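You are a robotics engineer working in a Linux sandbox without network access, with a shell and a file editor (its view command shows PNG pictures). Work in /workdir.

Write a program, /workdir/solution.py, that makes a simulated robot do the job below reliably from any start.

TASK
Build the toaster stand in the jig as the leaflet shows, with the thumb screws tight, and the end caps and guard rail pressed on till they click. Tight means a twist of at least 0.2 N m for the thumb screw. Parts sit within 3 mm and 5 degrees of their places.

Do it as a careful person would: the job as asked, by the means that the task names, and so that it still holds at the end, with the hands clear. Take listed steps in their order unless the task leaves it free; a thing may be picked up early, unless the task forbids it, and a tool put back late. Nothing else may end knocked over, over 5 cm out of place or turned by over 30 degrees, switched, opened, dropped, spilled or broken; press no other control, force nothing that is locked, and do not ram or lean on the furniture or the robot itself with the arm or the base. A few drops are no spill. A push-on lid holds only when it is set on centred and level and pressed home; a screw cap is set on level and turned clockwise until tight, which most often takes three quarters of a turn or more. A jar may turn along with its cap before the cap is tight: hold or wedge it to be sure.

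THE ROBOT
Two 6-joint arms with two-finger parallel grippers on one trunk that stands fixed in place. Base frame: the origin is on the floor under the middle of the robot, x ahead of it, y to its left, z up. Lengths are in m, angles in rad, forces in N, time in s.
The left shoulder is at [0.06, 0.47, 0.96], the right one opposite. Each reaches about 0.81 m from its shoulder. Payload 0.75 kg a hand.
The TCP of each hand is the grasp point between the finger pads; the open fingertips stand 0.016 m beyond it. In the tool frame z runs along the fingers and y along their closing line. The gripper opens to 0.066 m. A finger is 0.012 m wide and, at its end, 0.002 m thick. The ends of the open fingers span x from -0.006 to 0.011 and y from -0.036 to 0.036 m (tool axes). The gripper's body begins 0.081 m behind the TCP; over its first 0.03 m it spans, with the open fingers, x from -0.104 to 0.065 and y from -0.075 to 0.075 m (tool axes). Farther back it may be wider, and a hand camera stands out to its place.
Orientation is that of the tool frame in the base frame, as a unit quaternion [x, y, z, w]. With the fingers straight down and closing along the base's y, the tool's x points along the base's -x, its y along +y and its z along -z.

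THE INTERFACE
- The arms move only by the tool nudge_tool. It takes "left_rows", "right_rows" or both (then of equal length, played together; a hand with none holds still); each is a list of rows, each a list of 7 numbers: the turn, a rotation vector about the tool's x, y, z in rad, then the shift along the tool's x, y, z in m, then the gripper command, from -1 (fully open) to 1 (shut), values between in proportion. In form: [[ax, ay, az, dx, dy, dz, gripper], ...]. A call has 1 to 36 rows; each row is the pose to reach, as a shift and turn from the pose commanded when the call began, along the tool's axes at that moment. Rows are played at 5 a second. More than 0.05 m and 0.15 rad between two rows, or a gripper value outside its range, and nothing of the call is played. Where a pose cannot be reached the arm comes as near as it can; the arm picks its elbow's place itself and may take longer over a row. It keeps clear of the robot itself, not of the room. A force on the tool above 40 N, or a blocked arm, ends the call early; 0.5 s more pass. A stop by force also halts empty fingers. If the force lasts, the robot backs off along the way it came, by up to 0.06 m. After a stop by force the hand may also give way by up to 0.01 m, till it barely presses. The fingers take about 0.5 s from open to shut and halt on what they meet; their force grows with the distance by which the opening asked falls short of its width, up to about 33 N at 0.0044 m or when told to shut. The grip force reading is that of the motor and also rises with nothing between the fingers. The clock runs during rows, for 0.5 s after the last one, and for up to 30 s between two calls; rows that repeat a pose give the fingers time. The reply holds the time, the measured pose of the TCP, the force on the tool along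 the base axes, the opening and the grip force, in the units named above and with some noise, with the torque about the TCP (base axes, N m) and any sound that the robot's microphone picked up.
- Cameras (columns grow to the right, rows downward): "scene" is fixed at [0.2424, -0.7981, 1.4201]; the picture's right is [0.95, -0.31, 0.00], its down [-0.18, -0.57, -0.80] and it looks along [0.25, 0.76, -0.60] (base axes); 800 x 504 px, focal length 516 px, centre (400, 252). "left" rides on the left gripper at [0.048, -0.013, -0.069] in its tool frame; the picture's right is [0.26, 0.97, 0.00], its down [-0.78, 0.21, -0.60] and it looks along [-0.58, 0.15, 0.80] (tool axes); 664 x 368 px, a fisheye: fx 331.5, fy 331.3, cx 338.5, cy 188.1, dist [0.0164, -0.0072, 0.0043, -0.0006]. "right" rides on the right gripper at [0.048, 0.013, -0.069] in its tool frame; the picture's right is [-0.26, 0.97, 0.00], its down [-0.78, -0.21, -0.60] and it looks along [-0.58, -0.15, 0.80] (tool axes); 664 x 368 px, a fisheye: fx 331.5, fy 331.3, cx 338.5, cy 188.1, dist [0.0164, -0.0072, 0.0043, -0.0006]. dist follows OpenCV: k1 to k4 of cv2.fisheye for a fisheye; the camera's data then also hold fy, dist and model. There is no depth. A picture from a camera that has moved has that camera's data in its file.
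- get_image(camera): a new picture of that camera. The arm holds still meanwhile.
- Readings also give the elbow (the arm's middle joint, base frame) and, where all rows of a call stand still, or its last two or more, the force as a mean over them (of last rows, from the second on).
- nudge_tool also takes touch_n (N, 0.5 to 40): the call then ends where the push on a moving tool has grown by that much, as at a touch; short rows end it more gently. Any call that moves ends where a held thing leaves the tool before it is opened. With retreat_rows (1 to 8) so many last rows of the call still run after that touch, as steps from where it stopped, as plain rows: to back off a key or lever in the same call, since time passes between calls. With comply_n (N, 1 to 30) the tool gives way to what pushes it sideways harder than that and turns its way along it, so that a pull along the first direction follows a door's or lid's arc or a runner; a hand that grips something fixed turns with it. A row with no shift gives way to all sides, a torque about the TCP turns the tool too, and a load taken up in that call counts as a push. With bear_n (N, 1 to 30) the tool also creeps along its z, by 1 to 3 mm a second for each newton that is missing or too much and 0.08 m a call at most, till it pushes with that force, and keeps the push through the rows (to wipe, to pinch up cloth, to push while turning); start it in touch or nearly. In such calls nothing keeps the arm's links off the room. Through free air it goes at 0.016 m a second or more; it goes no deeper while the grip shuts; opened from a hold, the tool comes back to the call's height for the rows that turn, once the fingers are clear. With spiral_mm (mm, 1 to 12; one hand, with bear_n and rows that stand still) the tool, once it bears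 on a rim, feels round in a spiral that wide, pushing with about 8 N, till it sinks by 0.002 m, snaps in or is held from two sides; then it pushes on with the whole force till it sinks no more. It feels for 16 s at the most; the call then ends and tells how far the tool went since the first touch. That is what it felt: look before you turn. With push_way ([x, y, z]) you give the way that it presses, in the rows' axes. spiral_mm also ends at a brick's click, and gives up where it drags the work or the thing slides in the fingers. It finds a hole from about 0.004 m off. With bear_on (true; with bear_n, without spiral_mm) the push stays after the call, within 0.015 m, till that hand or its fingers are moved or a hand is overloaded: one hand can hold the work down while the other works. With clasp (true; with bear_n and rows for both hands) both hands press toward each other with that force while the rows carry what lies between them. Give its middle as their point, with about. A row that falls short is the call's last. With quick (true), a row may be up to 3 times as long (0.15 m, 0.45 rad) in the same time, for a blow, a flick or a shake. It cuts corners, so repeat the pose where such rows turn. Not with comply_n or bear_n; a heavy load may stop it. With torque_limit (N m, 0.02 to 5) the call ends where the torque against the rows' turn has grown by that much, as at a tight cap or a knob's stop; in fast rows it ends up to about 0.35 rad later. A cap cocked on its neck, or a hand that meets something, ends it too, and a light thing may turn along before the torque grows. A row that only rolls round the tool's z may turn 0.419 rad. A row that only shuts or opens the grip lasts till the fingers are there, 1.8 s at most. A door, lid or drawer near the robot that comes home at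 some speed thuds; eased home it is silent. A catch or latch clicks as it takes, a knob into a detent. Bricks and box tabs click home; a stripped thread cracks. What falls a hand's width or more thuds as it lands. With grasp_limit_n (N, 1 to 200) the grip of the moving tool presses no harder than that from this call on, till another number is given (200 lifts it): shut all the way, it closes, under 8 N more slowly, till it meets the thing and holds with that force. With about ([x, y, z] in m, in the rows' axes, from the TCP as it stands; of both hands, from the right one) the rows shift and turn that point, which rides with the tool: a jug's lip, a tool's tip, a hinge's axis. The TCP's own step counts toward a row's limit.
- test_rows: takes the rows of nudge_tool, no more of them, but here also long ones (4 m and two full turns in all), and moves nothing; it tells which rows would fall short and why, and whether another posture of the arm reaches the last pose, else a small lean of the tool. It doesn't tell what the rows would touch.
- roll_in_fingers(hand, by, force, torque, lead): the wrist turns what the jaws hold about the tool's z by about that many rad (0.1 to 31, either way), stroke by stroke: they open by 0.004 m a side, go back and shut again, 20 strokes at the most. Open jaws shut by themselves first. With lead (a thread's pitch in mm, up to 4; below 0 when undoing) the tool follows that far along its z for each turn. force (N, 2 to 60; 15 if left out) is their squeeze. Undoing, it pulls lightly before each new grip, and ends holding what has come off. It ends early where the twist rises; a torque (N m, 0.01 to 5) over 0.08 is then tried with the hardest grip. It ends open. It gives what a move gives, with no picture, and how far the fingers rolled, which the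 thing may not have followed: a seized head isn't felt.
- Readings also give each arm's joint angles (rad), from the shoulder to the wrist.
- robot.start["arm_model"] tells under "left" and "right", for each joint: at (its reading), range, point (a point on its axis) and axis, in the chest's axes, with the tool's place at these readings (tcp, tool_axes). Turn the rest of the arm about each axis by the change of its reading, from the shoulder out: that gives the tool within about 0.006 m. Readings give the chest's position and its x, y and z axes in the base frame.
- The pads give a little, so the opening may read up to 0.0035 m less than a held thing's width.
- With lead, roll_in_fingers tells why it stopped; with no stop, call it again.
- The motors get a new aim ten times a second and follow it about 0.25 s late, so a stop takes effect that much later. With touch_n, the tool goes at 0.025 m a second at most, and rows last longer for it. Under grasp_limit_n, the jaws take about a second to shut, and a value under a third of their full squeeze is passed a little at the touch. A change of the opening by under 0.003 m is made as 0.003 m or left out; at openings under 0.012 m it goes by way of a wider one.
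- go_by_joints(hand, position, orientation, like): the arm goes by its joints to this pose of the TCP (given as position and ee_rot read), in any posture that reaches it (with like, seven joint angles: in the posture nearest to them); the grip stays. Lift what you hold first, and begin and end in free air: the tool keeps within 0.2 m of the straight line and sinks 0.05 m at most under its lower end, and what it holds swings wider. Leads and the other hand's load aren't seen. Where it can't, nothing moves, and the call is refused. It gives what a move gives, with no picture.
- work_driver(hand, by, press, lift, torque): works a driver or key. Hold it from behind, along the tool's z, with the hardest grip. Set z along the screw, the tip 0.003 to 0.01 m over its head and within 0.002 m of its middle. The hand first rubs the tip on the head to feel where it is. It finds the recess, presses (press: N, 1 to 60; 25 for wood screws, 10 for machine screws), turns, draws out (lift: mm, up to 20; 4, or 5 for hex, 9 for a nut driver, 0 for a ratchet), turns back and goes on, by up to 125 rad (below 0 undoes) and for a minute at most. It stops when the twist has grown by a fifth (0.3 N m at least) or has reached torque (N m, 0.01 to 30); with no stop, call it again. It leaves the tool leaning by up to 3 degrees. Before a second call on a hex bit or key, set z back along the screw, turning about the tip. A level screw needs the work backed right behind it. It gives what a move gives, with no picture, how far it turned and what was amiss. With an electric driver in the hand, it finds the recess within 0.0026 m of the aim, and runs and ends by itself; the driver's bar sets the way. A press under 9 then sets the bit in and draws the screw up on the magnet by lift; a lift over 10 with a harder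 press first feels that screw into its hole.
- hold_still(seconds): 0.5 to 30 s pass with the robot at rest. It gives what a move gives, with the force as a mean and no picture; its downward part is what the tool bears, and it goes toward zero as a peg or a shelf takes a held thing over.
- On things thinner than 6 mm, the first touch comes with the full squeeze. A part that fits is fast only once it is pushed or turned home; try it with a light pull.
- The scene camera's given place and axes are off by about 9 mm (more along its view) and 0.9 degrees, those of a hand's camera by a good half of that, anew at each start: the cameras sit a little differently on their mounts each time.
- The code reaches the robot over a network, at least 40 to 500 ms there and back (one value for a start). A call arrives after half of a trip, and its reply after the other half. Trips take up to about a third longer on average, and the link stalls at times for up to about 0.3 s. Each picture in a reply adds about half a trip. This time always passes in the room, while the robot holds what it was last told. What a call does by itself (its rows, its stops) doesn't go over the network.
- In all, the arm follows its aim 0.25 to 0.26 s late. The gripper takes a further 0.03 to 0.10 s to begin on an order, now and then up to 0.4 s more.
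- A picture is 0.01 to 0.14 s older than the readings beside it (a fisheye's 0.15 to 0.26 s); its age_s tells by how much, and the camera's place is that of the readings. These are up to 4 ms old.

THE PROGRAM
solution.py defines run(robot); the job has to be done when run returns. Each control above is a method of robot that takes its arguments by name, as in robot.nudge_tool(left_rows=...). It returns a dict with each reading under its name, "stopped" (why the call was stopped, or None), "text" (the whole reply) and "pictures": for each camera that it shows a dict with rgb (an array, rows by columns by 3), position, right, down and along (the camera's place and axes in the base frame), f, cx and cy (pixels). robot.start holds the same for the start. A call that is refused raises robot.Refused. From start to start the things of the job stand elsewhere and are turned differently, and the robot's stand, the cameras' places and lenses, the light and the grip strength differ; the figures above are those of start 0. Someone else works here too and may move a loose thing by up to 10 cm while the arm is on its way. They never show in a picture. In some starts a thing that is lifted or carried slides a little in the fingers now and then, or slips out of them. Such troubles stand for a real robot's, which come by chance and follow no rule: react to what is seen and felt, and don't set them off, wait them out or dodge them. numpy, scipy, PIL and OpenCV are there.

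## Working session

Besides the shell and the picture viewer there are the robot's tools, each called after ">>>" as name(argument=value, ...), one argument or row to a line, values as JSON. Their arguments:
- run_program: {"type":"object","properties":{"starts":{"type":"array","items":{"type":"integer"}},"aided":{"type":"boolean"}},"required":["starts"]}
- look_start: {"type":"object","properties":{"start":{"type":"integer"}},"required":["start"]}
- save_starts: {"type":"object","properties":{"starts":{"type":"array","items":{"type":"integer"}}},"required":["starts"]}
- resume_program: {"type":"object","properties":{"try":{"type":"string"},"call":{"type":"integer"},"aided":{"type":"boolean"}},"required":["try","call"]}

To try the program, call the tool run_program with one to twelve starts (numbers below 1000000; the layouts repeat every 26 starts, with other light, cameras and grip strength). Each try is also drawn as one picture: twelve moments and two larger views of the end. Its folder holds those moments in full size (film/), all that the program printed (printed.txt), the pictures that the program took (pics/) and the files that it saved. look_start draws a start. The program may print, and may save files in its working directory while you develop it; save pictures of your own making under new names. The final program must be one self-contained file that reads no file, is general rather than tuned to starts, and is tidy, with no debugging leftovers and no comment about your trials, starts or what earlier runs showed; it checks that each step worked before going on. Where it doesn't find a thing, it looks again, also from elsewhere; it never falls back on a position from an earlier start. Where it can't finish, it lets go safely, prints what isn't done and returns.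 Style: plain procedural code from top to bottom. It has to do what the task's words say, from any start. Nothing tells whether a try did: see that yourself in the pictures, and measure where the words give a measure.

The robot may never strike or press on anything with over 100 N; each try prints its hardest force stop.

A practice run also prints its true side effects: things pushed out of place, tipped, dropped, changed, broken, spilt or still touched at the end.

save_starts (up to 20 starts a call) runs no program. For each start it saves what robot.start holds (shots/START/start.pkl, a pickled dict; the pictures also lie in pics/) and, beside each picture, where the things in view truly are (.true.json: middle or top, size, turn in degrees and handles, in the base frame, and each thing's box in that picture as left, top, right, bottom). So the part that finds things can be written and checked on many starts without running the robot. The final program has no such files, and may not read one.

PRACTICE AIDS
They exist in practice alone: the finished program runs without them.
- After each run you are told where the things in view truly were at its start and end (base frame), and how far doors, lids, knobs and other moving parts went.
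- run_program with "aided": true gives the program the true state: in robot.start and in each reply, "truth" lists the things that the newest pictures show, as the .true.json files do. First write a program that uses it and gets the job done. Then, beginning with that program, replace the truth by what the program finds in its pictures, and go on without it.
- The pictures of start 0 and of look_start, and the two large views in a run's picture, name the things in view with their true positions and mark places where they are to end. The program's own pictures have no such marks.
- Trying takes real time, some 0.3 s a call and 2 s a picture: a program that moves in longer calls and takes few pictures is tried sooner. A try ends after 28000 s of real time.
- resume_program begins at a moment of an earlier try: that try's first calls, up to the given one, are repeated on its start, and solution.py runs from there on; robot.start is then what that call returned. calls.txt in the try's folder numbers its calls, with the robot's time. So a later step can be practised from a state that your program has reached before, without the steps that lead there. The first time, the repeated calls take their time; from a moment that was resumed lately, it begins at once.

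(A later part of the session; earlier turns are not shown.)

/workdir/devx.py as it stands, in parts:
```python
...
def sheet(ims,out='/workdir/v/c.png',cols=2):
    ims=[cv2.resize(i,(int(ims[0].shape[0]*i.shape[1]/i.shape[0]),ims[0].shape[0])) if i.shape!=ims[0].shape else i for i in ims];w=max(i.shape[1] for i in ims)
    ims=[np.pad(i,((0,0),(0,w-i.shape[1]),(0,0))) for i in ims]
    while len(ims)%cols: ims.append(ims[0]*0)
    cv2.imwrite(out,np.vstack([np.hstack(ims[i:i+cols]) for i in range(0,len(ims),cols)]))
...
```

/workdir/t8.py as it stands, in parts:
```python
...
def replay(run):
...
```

```bash
cd /workdir && cat src/g_move.py src/h_look.py src/i_find.py
```

```text
# ---------------------------------------------------------------- moving
# A joint sags under weight and trails its aim by a band of friction; the aims allow for both.

SAG = np.array([0, 2.4, 2.5, 12, 4, 0]) * 1e-3
SOFTNESS = np.array([10, 5, 6, 30, 15, 30]) * 1e-3
BAND, BAND_PER_WEIGHT = np.array([2, 4.5, 6, 2.5, 3, 2.8]) * 1e-3, np.array([0, 1.2, 0, 0, 0, 0]) * 1e-3


def grip_for(opening):
    return float(np.clip(1 - opening / 0.033, -1, 1))


def torques_from(links, force, point):
    return (np.cross(point[..., None, :] - links.points, force[..., None, :]) * links.axes).sum(-1)


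def sag_and_band(arm, q):
    links = chain(arm, q, arm.shoulder)
    own = weight_torques(links, 0.0)
    load = 0 * own
    if arm.held:
        middle = (links.tool @ arm.held.pose @ np.append(arm.held.form.corners.mean(0), 1))[..., :3]
        load = torques_from(links, -9.81 * arm.held.mass * Z, middle)
    return SAG * own + SOFTNESS * load, BAND + BAND_PER_WEIGHT * np.abs(own + load)


def aims_for(arm, path):
    sags, bands = sag_and_band(arm, np.vstack([arm.q, path]))
    lead, before, aims = np.clip(arm.aim + sags[0] - arm.q, -bands[0], bands[0]), arm.q, []
    for q, sag, band in zip(path, sags[1:], bands[1:]):
        lead, before = np.clip(lead + 25 * (q - before), -band, band), q
        aims.append(q - sag + lead)
    return np.array(aims)


def paced(arm, corners, speed=1.0):
    """Joint angles row by row along straight pieces, starting and ending gently."""
    fine = np.vstack([corners[0]] + [joint_line(a, b, 0.002) for a, b in zip(corners, corners[1:])])
    tools = chain(arm, fine, arm.shoulder).tool
    shifts = np.linalg.norm(np.diff(tools[:, :3, 3], axis=0), axis=1)
    turns = np.linalg.norm(rotvec_of(tools[1:, :3, :3] @ np.swapaxes(tools[:-1, :3, :3], 1, 2)), axis=1)
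    effort = np.maximum.reduce([shifts / 0.04, turns / 0.11, np.abs(np.diff(fine, axis=0)).max(1) / 0.18]) / speed
    effort = np.concatenate([[0], np.cumsum(effort + 1e-9)])
    pace = np.ones(int(effort[-1]) + 2)
    pace[[0, -1]] = 0.5
    at = np.cumsum(pace) / pace.sum() * effort[-1]
    return np.column_stack([np.interp(at, effort, joint) for joint in fine.T])


def rows_to(arm, aims, grip):
    """Rows for the first aims that fit into one call, and the aims that are left; long steps are halved."""
    aims = np.vstack([arm.aim, aims])
    for _ in range(6):
        tools = chain(arm, aims, arm.shoulder).tool
        steps = inverse(tools[:-1]) @ tools[1:]
        long = (np.linalg.norm(steps[:, :3, 3], axis=1) > 0.048) | (np.linalg.norm(rotvec_of(steps[:, :3, :3]), axis=1) > 0.135)
        if not long.any():
            break
        at = np.nonzero(long)[0]
        aims = np.insert(aims, at + 1, (aims[at] + aims[at + 1]) / 2, 0)
    local = inverse(tools[0]) @ tools[1:37]
    rows = np.column_stack([rotvec_of(local[:, :3, :3]), local[:, :3, 3], np.full(len(local), grip)])
    rows = rows[np.cumsum(np.linalg.norm(rows[:, :3], axis=1) > 2.2) == 0]
    return rows, aims[1:len(rows) + 1], aims[len(rows) + 1:]


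def play(arm, aims, free=True, **options):
    """Send the aims. After a move through free air, where the joints came to rest shows what the aim truly is."""
    for _ in range(20):
        rows, sent, aims = rows_to(arm, aims, arm.grip)
        expected = arm.q
        for aim, sag, band in zip(sent, *sag_and_band(arm, sent)):
            expected = np.clip(expected, aim + sag - band, aim + sag + band)
        reply = world.robot.nudge_tool(**{arm.name + "_rows": rows.tolist()}, **options)
        take_reading(reply)
        arm.aim, arm.miss = sent[-1], arm.q - expected
        if reply["stopped"]:
            arm.aim = arm.q.copy()
            break
        if not len(aims):
            if free:
                arm.aim = arm.aim + 0.6 * arm.miss
            break
    return reply


def follow(arm, path, **options):
    aims = aims_for(arm, np.array(path))
    return play(arm, np.vstack([aims, aims[-1]]), **options)


def straight(A, B, pitch=0.004):
    """Poses on the straight way from one to another."""
    step = step_between(A, B)
    count = int(max(norm(step[3:]), 0.15 * norm(step[:3])) / pitch) + 1
    return np.array([moved(A, step * (k + 1) / count) for k in range(count)])


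def glide(arm, T, speed=0.4, **options):
    path = readings_for(arm, straight(arm.pose, T))
    return follow(arm, paced(arm, [arm.q, *path], speed), **options)


def travel(arm, q, speed=1.0, **limits):
    corners = route(arm, q, **limits)
    return corners is not None and not follow(arm, paced(arm, [arm.q, *corners], speed))["stopped"]


# ---------------------------------------------------------------- looking

def viewpoints(arm, target, near, far, lowest, count):
    """Poses of the hand from which its camera has the target above or between its fingers."""
    height = RANDOM.uniform(np.sin(lowest), 1, count)
    around = RANDOM.uniform(0, 2 * np.pi, count)
    ways = -np.column_stack([np.sqrt(1 - height ** 2) * np.cos(around), np.sqrt(1 - height ** 2) * np.sin(around), height])
    across = unit(np.cross(ways, RANDOM.normal(size=(count, 3))))
    axes = np.stack([across, np.cross(ways, across), ways], -1)
    off_centre = RANDOM.normal(size=(count, 3)) * (0.08, 0.12, 0) + (-0.2, 0, 0)
    cameras = np.tile(np.eye(4), (count, 1, 1))
    cameras[:, :3, :3] = axes @ Rotation.from_rotvec(off_centre).as_matrix()
    cameras[:, :3, 3] = target - ways * RANDOM.uniform(near, far, (count, 1))
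    return cameras @ inverse(world.cameras[arm.name].pose), cameras[:, :3, 3], ways


def go_to_see(arm, points, near, far, seen_from=(), lowest=35 * DEG, wanted=0.035):
    """Take the hand to where its camera sees these points well, from another side than before."""
    points = np.atleast_2d(points)
    target = points.mean(0)
    tools, eyes, ways = viewpoints(arm, target, near, far, lowest, 4000)
    q = readings_for(arm, tools)
    merit = -1.2 * joint_span(q, arm.q) - 0.5 * np.linalg.norm(eyes - target, axis=1) / far - 0.3 * ways[:, 2]
    for eye in seen_from:
        merit -= 1.2 * ramp(np.arccos(np.clip(ways @ unit(target - eye), -1, 1)), 50 * DEG, 0)
    usable = np.nonzero((leeway(q) > 0.12) & (q[:, 2] > 0.8))[0]
    usable = usable[np.argsort(-merit[usable])][:150]
    if len(usable):
        usable = usable[arm_gap(arm, q[usable]) >= wanted][:40]
    pieces = gather([(form, T) for form, T in obstacles([arm.held], walls=False)] + hulls_of(other_arm(arm)))
    for k in usable:
        merit[k] -= 3 * hidden(eyes[k], points, pieces, -1.5 * MM).mean()
    return any(travel(arm, q[k]) for k in sorted(usable, key=lambda k: -merit[k])[:4])


def blobs_of(view, tone, least_area):
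    mask = (tone_maps(view, 0)[TONES.index(tone)] > 50).astype(np.uint8)
    _, _, stats, centres = cv2.connectedComponentsWithStats(cv2.morphologyEx(mask, cv2.MORPH_CLOSE, np.ones((5, 5))))
    return [(centre, area) for centre, area in zip(centres[1:], stats[1:, 4]) if area >= least_area]


def jig_from(views):
    """The jig's rough pose from its orange sockets, or None if fewer than three show."""
    spots = []
    for view in views:
        for centre, area in blobs_of(view, "orange", 40):
            ray = rays_of(view, centre)[0]
            distance = (TABLE + 0.03 - view.pose[2, 3]) / min(ray[2], -1e-3)
            if 0.014 < np.sqrt(area) / view.focal[0] * distance < 0.06:
                spots.append(view.pose[:3, 3] + distance * ray)
    if len(spots) < 3:
        return None
    spots = np.array(spots) * (1, 1, 0)
    sockets = np.array([(x * POST_X, y * FRAME_Y, 0) for x in SIDES for y in SIDES]) * MM
    best, found = 0, None
    for yaw in np.arange(-90, 90, 3) * DEG:
        corners = sockets @ turn(yaw * Z).T
        for middle in (spots[:, None] - corners).reshape(-1, 3):
            near = np.exp(-(cdist(spots, middle + corners) / 0.04) ** 2)
            if np.sort(near.max(0))[1] > 0.3 and near.sum() + 2 * near.max(0).sum() > best:
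                best = near.sum() + 2 * near.max(0).sum()
                middle = middle + np.average(spots[:, None] - corners - middle, (0, 1), near + 1e-9)
                found = pose(middle + TABLE * Z, turn(yaw * Z))
    return found


def park(arm):
    rest = readings_for(arm, pose((0.27, -0.5 * arm.sign, 1.1), np.diag([-1.0, 1, -1])))
    return joint_span(arm.q, rest) < 0.03 or travel(arm, rest)


def views_of(arm, points, count, near, far, seen_from=(), **limits):
    """Pictures of some points from several sides; what is known already is fitted to each."""
    views = []
    for _ in range(count):
        if go_to_see(arm, points, near, far, [*seen_from, *(view.pose[:3, 3] for view in views)], **limits):
            views.append(look(arm.name))
    return views


# ---------------------------------------------------------------- finding things

CUES = {"frame": ("dark",), "shelf": ("dark",), "brace": ("dark",), "rail": ("steel",), "cap": ("teal",),
        "screw": ("brass", "steel"), "hook": ("white", "steel"), "frame tray": ("wood",), "shelf tray": ("wood",),
        "small tray": ("wood",)}
COUNTS = {"frame": 2, "shelf": 1, "brace": 3, "rail": 1, "frame tray": 1, "shelf tray": 1, "small tray": 1, "cap": 4,
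          "screw": 4, "hook": 5}
SMALL = ("cap", "screw", "hook")


@kept
def open_sight(view):
    """Where the picture is not covered by the robot's own arms."""
    refresh(view)
    height, width = view.rgb.shape[:2]
    pixels = np.stack(np.meshgrid(np.arange(2, width, 4), np.arange(2, height, 4)), -1)
    eye, flat = view.pose[:3, 3], pixels.reshape(-1, 2)
    clear = in_picture(view, flat, 0) & ~hidden(eye, eye + 1.5 * rays_of(view, flat), view.hulls, 1.5 * MM)
    return clear.reshape(1, *pixels.shape[:2]).astype(np.int8) * 100


def evidence(views, points, tones, blur):
    """How surely there is something of its tone at each point: all views that have it in sight should agree."""
    doubt, count = 0, 0
    for view in views:
        local = (points - view.pose[:3, 3].astype(np.float32)) @ view.pose[:3, :3].astype(np.float32)
        pixels = project(view, local)
        seen = look_up(open_sight(view), 0, pixels / 4 - 0.5) * (in_picture(view, pixels) & (local[..., 2] > 0.03))
        doubt = doubt + seen * (1 - look_up(tone_maps(view, blur), tones, pixels))
        count = count + seen
    return np.exp(-3 * (doubt + 0.3) / (count + 0.3))


def probes_of(kind):
    """Points just inside a shape and just outside it, their tones, and what each counts for."""
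    form, probes = FORMS[kind], []
    outward = unit(form.left + form.right)
    for tone in map(TONES.index, CUES[kind]):
        for depth, weight in ((-2 * MM, 1.0), (6 * MM, -0.7)):
            points = form.points + depth * outward
            fitting = (form.tone == tone) & (form.left[:, 2] + form.right[:, 2] > -0.5 * (kind not in SMALL) - 2 * (kind in SMALL))
            if depth > 0:
                fitting &= gap_to(np.column_stack([points, 0 * points[:, 0]]), form, np.eye(4)) > 3 * MM
            chosen = RANDOM.choice(np.nonzero(fitting)[0], 24 // len(CUES[kind]) if kind in SMALL else 30)
            probes += [(*points[k], tone, weight / len(chosen) / len(CUES[kind])) for k in chosen]
    probes = np.array(probes)
    return probes[:, :3].astype(np.float32), probes[:, 3].astype(int), probes[:, 4]


def proposals(kind, views, low, high, count):
    """Poses within a box at which the tones of the pictures suggest the thing; the best first."""
    points, tones, weights = probes_of(kind)
    anchors = points[(weights > 0) & (tones == tones[0])]
    spots = RANDOM.uniform(low, high, (int(np.clip(np.prod(high - low) / 0.007 ** 3, 2e4, 2e5)), 3)).astype(np.float32)
    heat = evidence(views, spots, tones[0], 2).astype(float) ** 3
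    for thing in world.things:
        if "tray" not in kind and thing.kind in COUNTS:
            warm = np.nonzero(heat > 0.02)[0]
            heat[warm] *= gap_to(np.pad(spots[warm], ((0, 0), (0, 1))), thing.form, place(thing)) > (3 * MM if "tray" not in thing.kind else 0)
    seeds = 20000
    R = spin(RANDOM.uniform(-np.pi, np.pi, seeds), 2)
    free = RANDOM.random(seeds) < {"hook": 0.8, "screw": 0.8, "cap": 0.2}.get(kind, 0.0)
    R[free] = Rotation.random(free.sum(), rng=RANDOM).as_matrix()
    p = spots[RANDOM.choice(len(spots), seeds, p=heat / heat.sum())]
    p = p - np.einsum("nij,nj->ni", R, anchors[RANDOM.integers(len(anchors), size=seeds)])
    middle, size = points.mean(0), np.linalg.norm(points - points.mean(0), axis=1).max()
    tilt = 1.0 if kind in SMALL else 0.25 if kind == "brace" else 0.0
    for scale in (0.012, 0.01, 0.008, 0.006, 0.005, 0.004, 0.003, 0.003, 0.002, 0.002, 0):
        placed = points @ np.swapaxes(R, 1, 2).astype(np.float32) + p[:, None].astype(np.float32)
        score = evidence(views, placed, tones, 4 if scale > 0.007 else 2) @ weights
        score -= 30 * np.maximum(TABLE - placed[:, weights > 0, 2].min(1), 0)
        centres = placed.mean(1)
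        order = np.argsort(-score)
        cells = np.column_stack([np.round(centres / 0.02), np.round(R[:, :2, 0] * 1.2), np.round(R[:, 2, 2] * 1.2)])[order]
        best = order[np.sort(np.unique(cells, axis=0, return_index=True)[1])][:60 + 40 * count]
        R, p, centres, score = R[best], p[best], centres[best], score[best]
        if scale:
            noise = RANDOM.normal(size=(12 * len(best), 6)) * scale * RANDOM.uniform(0.2, 1, (12 * len(best), 1))
            noise[:len(best)] = 0
            R = Rotation.from_rotvec(noise[:, :3] * (tilt, tilt, 1) / size).as_matrix() @ np.tile(R, (12, 1, 1))
            p = np.tile(centres, (12, 1)) + noise[:, 3:] * (1, 1, 0.6) - R @ middle
    return [(pose(*both), value) for both, value in zip(zip(p, R), score)]


def apart(kind, A, B):
    """How far a thing's outline lies from itself between two poses."""
    points = thing_balls(FORMS[kind])[:, :3]
    return float(np.percentile(cdist(carry(A, points[::2]), carry(B, points)).min(1), 90))


def try_pose(kind, views, T, blockers):
    """Lay a thing on the edges of the pictures near a pose; gives the pose, how well it fits and its merit."""
    form = FORMS[kind]
    middle = form.corners.mean(0)
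    size = np.linalg.norm(form.corners - middle, axis=1).max()
    for slack in (4.0, 1.0):
        angle = slack * MM / size / DEG * (1.5 if kind in SMALL else 1)
        level = 1 if kind in SMALL or kind == "brace" else 0.1
        M = step_at(carry(T, middle), T[:3, 3])
        pieces = gather([(form, T)])
        pieces = Record(**{name: np.concatenate([value, getattr(blockers, name)]) for name, value in vars(pieces).items()})
        step, _, fit, count = lay_on(views, form, T, M @ size_of((angle * level, angle * level, angle), slack) @ M.T, pieces)
        T = moved(T, step)
    return T, fit, (fit - 0.45) * count
```

```bash
cd /workdir && cat devx.py fake.py solution.py t8.py tr.py
```

```text
# dev helpers, exec'd after final.py
import pickle,time,sys,json
np.set_printoptions(precision=3,suppress=True,linewidth=200)
class Rec:
    def __init__(s,robot,out='calls.pkl'):
        s.r=robot;s.start=robot.start;s.Refused=robot.Refused;s.f=open(out,'wb');s.n=0;s.truth=robot.start.get('truth');s.put(('start',{},dict(robot.start)))
    def put(s,x): pickle.dump(x,s.f);s.f.flush()
    def __getattr__(s,k):
        def f(**kw):
            s.n+=1;Rec.beat=time.time()
            r=getattr(s.r,k)(**kw);s.put((k,kw,dict(r)));s.last=r;Rec.beat=time.time()
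            if r.get('truth'): s.truth=r['truth']
            return r
        return f
def load_calls(run):
    f=open(run if run.endswith('pkl') else f'/workdir/runs/{run}/calls.pkl','rb');out=[]
    while True:
        try: out.append(pickle.load(f))
        except EOFError: return out
def notes(r): return [l for l in r['text'].split('\n') if not any(k in l for k in('_position','_ee_rot','force:','_torque','_opening','angles','_elbow','chest','time:','allow'))]
def rz(a): return turn(Z*a*DEG)
def tool(az=0,tilt=0,roll=0): return rz(az)@turn(-Y*tilt*DEG)@np.diag([-1.,1,-1])@rz(-roll)
def truth_things(truth):
    ts=truth['things'] if isinstance(truth,dict) else truth
    return ts
def shots_truth(s):
    out={}
    for c in ('scene','left','right'):
        for t in json.load(open(f'/workdir/shots/{s%26}/pics/000_{c}.true.json'))['things']: out[(t['name'],tuple(t['centre']))]=t
    return sorted(out.values(),key=lambda t:(t['name'],t['centre'][1]))
def init_truth(ts,small=True):
    sp=size_of((.05,.05,.5),(.5,.5,.2));tr=size_of((.05,.05,1),(3,3,.1))
    by=lambda n:[t for t in ts if t['name']==n]
    t=by('assembly jig')[0];jig=add_thing('jig',pose((*t['centre'][:2],.74),rz(t['yaw']%180-90)),size_of((.01,.01,.3),(.3,.3,.05)))
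    fs=sorted(by('side frame'),key=lambda t:-t['centre'][1])
    add_thing('frame tray',pose((*fs[0]['centre'][:2],.74),rz(fs[0]['yaw']-90)),tr)
    for t in fs: add_thing('frame',pose((*t['centre'][:2],.7484),rz(t['yaw']-90))@pose((0,-.009,0)),size_of(.5,(.5,.5,.2)))
    for t in by('cross brace'): add_thing('brace',pose(t['centre'],rz(t['yaw'])),size_of((.3,.3+t['tilt'],.5),.5))
    t=by('steel shelf')[0];add_thing('shelf tray',pose((*t['centre'][:2],.74),rz(t['yaw'])),tr)
    add_thing('shelf',pose((*t['centre'][:2],.7605),rz(t['yaw']+90))@pose((.0065,0,0)),sp)
    for t in by('guard rail'): add_thing('rail',pose((*t['centre'][:2],.7485),rz(t['yaw'])),size_of(1,.5))
    c=by('end cap')+by('thumb screw')
    tray=add_thing('small tray',jig.pose@pose((-.242,0,0)),size_of((.05,.05,3),(10,15,.1)))
    if small:
        for t in by('utensil hook'):
            if t['tilt']<5: add_thing('hook',pose(t['centre'],rz(t['yaw']+90))@pose((.014,0,.015)),size_of(2,1))
        for t in by('thumb screw'):
            if t['tilt']<5: add_thing('screw',pose(t['centre'])@pose((0,0,-.0075)),size_of(1,1))
        for t in by('end cap'):
            if t['tilt']<5: add_thing('cap',pose(t['centre'],rz(t['yaw']+90))@pose((0,0,-.0095)),size_of(1,1))
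    world.walls=[(shape([box(300,0,140,260,0,330,'plain')]),jig.pose.copy())]
def overlay(view,things=None,sc=1.4,hands=False,text=''):
    im=np.ascontiguousarray((255*(view.rgb[:,:,::-1]/255.)**.7).astype(np.uint8));im=cv2.resize(im,None,fx=sc,fy=sc,interpolation=cv2.INTER_CUBIC)
    hul=thing_hulls()
    L=[outline(view,t.form,place(t),hul,view.hulls,5) for t in (things or world.things)]
    if view.camera in world.arms: L+=[outline(view,FINGER_LINES[s],finger_place(world.arms[view.camera],s),spacing=6) for s in SIDES]
    for l in L:
        for u,r in zip(l.pixels,l.rim): cv2.circle(im,(int((u[0]+.5)*sc*4-2),int((u[1]+.5)*sc*4-2)),3,(0,255,0) if r else (0,0,255),-1,cv2.LINE_AA,2)
    if hands:
        for a in world.arms.values():
            if a.name!=view.camera:
                for b in arm_balls(a,true_links(a),a.opening):
                    u=pixels_of(view,b[:3]);d=b[:3]-view.pose[:3,3]
                    if d@view.pose[:3,2]>.02: cv2.circle(im,(int(u[0]*sc),int(u[1]*sc)),int(b[3]/norm(d)*view.focal[0]*sc),(255,128,0),1,cv2.LINE_AA)
    cv2.putText(im,text,(5,20),0,.6,(255,0,255),2)
    return im
def sheet(ims,out='/workdir/v/c.png',cols=2):
    ims=[cv2.resize(i,(int(ims[0].shape[0]*i.shape[1]/i.shape[0]),ims[0].shape[0])) if i.shape!=ims[0].shape else i for i in ims];w=max(i.shape[1] for i in ims)
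    ims=[np.pad(i,((0,0),(0,w-i.shape[1]),(0,0))) for i in ims]
    while len(ims)%cols: ims.append(ims[0]*0)
    cv2.imwrite(out,np.vstack([np.hstack(ims[i:i+cols]) for i in range(0,len(ims),cols)]))
def errs(a):
    e=a.errors;return f'off {e[:6]/DEG} give {e[6:12]/DEG} shift {e[12:15]/MM} drift {e[15:18]/DEG} {e[18:]/MM}'
def which_start():
    import os,re
    return int(re.search(r'start(\d+)',os.getcwd()).group(1))

def watchdog(seconds,idle=240):
    import threading,faulthandler
    t0=time.time()
    def w():
        while True:
            time.sleep(2)
            if time.time()-t0>seconds or time.time()-Rec.beat>idle:
                print('WATCHDOG',time.time()-t0,flush=True);faulthandler.dump_traceback(file=sys.__stderr__);os._exit(3)
    Rec.beat=time.time();threading.Thread(target=w,daemon=True).start()
# kinematics-only stand-in for smoke tests: python fake.py START
import sys,os,pickle,numpy as np
sys.path.insert(0,'/workdir')
from dev import fk,ik,Rot
class Fake:
    class Refused(Exception): pass
    def __init__(s,n):
        s.start=pickle.load(open(f'/workdir/shots/{n}/start.pkl','rb'));s.r={k:v for k,v in s.start.items() if k!='pictures'};s.n=0
        s.T={h:fk(h,np.delete(s.start[h+'_joint angles'],2)) for h in('left','right')}
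    def nudge_tool(s,**kw):
        s.n+=1
        for h in s.T:
            if kw.get(h+'_rows'):
                rows=np.array(kw[h+'_rows']);assert 1<=len(rows)<=36 and np.abs(rows[:,6]).max()<=1
                a=np.vstack([np.zeros(7),rows]);d=np.diff(a,axis=0)
                assert np.linalg.norm(d[:,3:6],axis=1).max()<=.05,d
                assert (Rot.from_rotvec(a[1:,:3])*Rot.from_rotvec(a[:-1,:3]).inv()).magnitude().max()<=.15
                p,R=s.T[h];p,R=p+R@rows[-1,3:6],R@Rot.from_rotvec(rows[-1,:3]).as_matrix();s.T[h]=(p,R)
                s.r.update({h+'_position':list(p),h+'_ee_rot':list(Rot.from_matrix(R).as_quat()),h+'_joint angles':list(np.insert(ik(h,p,R),2,0)),h+'_opening':.033*(1-rows[-1,6])})
        return dict(s.r,stopped=None,text='')
    def hold_still(s,seconds): return dict(s.r,stopped=None,text='')
    def get_image(s,camera): return dict(pictures=s.start['pictures'])
if __name__=='__main__':
    n=int(sys.argv[1]);os.makedirs(f'/tmp/fake_start{n}',exist_ok=True);os.chdir(f'/tmp/fake_start{n}')
    g={};exec(open('/workdir/solution.py').read(),g);f=Fake(n);g['run'](f);print('calls',f.n)
exec(open('/workdir/final.py').read());exec(open('/workdir/devx.py').read())
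def run(robot):
    watchdog(900);robot=Rec(robot);set_up(robot)
    views=[picture_of(c,robot.start) for c in ('scene','left','right')]
    for v in views[1:]: measure_fingers(v)
    jig=add_thing('jig',jig_from(views),size_of((.02,.02,4),(20,20,.1)))
    for v in views*2: measure_things(v,[jig])
    J=jig.pose.copy();leaf=(shape([box(300,0,140,260,0,330,'plain')]),J)
    world.walls=[leaf,(shape([box(0,0,400,900,0,230,'plain')]),J)]
    L,R=world.arms['left'],world.arms['right'];park(L)
    for a in (R,L):
        n=len(views_of(a,carry(J,(-.03,0,.02)),2,.3,.42,lowest=50*DEG))
        n+=len(views_of(a,carry(J,(-.09,-.36*a.sign,.06)),3,.3,.42,lowest=50*DEG))
        park(a);print(n,end=' ')
    robot.get_image(camera='scene')
    world.walls=[leaf,(shape([box(0,0,400,900,0,80,'plain'),box(0,-450,400,130,0,230,'plain')]),J)]
    for a in (R,L):
        n=len(views_of(a,carry(J,(-.21,-.09*a.sign,.02)),3,.19,.26,lowest=55*DEG))
        park(a);print(n,end=' ')
exec(open('/workdir/final.py').read());exec(open('/workdir/devx.py').read())
import resource
np.set_printoptions(precision=1)
def replay(run):
    calls=load_calls(run)
    class F: start=calls[0][2]
    set_up(F);views=[picture_of(c,F.start) for c in ('scene','left','right')]
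    for v in views[1:]: measure_fingers(v)
    jig=add_thing('jig',jig_from(views),size_of((.02,.02,4),(20,20,.1)))
    for v in views*2: measure_things(v,[jig])
    for k,kw,r in calls[1:]:
        if k!='get_image': take_reading(r);continue
        v=picture_of(kw['camera'],r);measure_things(v,[jig]);views.append(v)
    for v in views: measure_things(v,[jig])
    for v in views: refresh(v)
    return views
def to_truth(s):
    tr=shots_truth(s);t=[t for t in tr if t['name']=='assembly jig'][0]
    return pose((*t['centre'][:2],.74),rz(t['yaw']%180-90))@inverse(world.things[0].pose),tr
if __name__=='__main__':
  for run in sys.argv[1:]:
    t=time.time();views=replay(run);G,tr=to_truth(int(run.split('start')[1]));print(run,'%.1fs'%(time.time()-t),[round(v.fits['jig 1'][0],2) for v in views])
    wide=[v for v in views[1:13]];J=world.things[0].pose[:3,3]
    for kind,z0,z1 in (('frame',.79,.96),('shelf',.745,.79),('brace',.742,.79),('rail',.76,.83)):
        t=time.time();P=proposals(kind,wide,np.r_[J[0]-.35,J[1]-.6,z0],np.r_[J[0]+.2,J[1]+.6,z1],COUNTS[kind]);t1=time.time()-t
        seen=[]
        for T,v in P:
            if len(seen)>COUNTS[kind]+3: break
            if any(apart(kind,T,U)<.01 for U in seen): continue
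            seen.append(T);t=time.time();U,fit,merit=try_pose(kind,wide[2::2],T,thing_hulls())
            print(' ',kind,'%.2f'%v,(G@T)[:3,3]*1000,'%.0f'%(yaw_of(G@T)/DEG),'->',(G@U)[:3,3]*1000,'%.1f fit %.2f merit %.0f'%(yaw_of(G@U)/DEG,fit,merit),'%.1fs %.1fs'%(t1,time.time()-t))
    print(resource.getrusage(0).ru_maxrss/1e3,'MB')
import json,sys,pickle
def things(s):
    out={}
    for c in ('scene','left','right'):
        for t in json.load(open(f'shots/{s}/pics/000_{c}.true.json'))['things']:
            out[(t['name'],tuple(t['centre']))]=t
    return sorted(out.values(),key=lambda t:(t['name'],t['centre'][1]))
if __name__=='__main__':
  for s in map(int,sys.argv[1:]):
    d=pickle.load(open(f'shots/{s}/start.pkl','rb'))
    print('start',s,'chest',d['chest position'],d['chest axes'][0],'cam',d['pictures']['scene']['position'],d['pictures']['scene']['f'], 'sh',d['arm_model']['left']['point'][1],d['arm_model']['right']['point'][1])
    for t in things(s):
        print('  ',t['name'],t['centre'],t['yaw'],t['tilt'],t['foot_top_z'],{k:v for k,v in t.items() if k not in('name','centre','yaw','tilt','foot_top_z','box','size')})
```

View /workdir/start0/pics/000_scene.png

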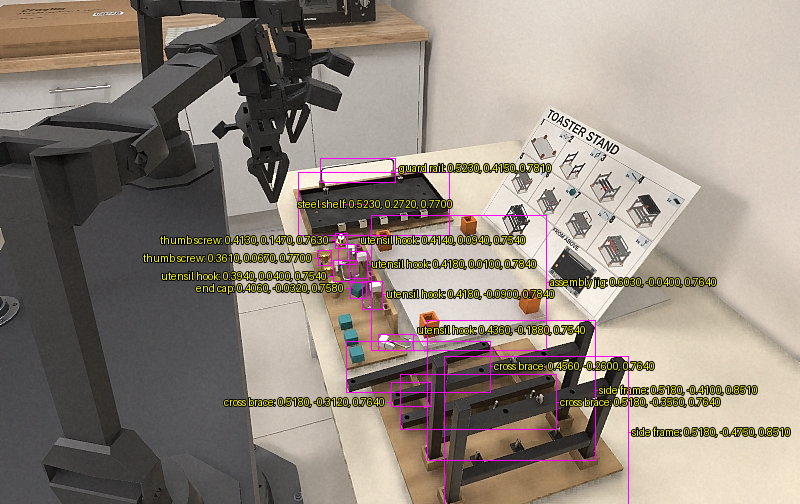

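```bash
cd /workdir && cat > t9.py <<'E'
exec(open('/workdir/t8.py').read().split("if __name__")[0])
views=replay(sys.argv[1])
sheet([cv2.resize(np.ascontiguousarray(v.rgb[:,:,::-1]),None,fx=.72,fy=.72,interpolation=cv2.INTER_AREA) for v in views[1:13]+views[14:18]],cols=4)
print(len(views),[v.camera for v in views])
E
python t9.py 011_start9; python tr.py 9
```

```text
20 ['scene', 'left', 'right', 'right', 'right', 'right', 'right', 'right', 'left', 'left', 'left', 'left', 'left', 'scene', 'right', 'right', 'right', 'left', 'left', 'left']
start 9 chest [-0.0, 0.0, 0.9599] [1.0, 0.0, 0.0] cam [ 0.0227 -0.84    1.2223] 665.4 sh [0.06, 0.47, 0.0] [0.06, -0.47, 0.0]
   assembly jig [0.553, -0.04, 0.764] -90.0 0 [0.74, 0.788] {}
   cross brace [0.488, -0.354, 0.764] -1.0 0 [0.757, 0.772] {}
   cross brace [0.49, -0.31, 0.764] -1.0 0 [0.757, 0.772] {}
   cross brace [0.491, -0.266, 0.764] -1.0 0 [0.757, 0.772] {}
   end cap [0.302, -0.072, 0.758] -89.0 0 [0.749, 0.767] {}
   guard rail [0.499, 0.412, 0.781] 1.0 0 [0.749, 0.813] {}
   side frame [0.486, -0.473, 0.851] 89.0 0 [0.749, 0.954] {}
   side frame [0.487, -0.409, 0.851] 89.0 0 [0.749, 0.954] {}
   steel shelf [0.501, 0.269, 0.77] 1.0 0 [0.761, 0.779] {}
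   thumb screw [0.299, 0.067, 0.77] -89.0 0 [0.751, 0.79] {}
   thumb screw [0.298, 0.113, 0.77] -89.0 0 [0.751, 0.79] {}
   utensil hook [0.351, -0.17, 0.754] 92.0 83 [0.744, 0.765] {}
   utensil hook [0.361, -0.139, 0.784] -89.0 2 [0.755, 0.813] {}
   utensil hook [0.402, -0.038, 0.756] -165.0 80 [0.733, 0.78] {}
   utensil hook [0.337, -0.019, 0.755] -6.0 87 [0.746, 0.764] {}
   utensil hook [0.378, 0.118, 0.754] 156.0 106 [0.738, 0.771] {}
```

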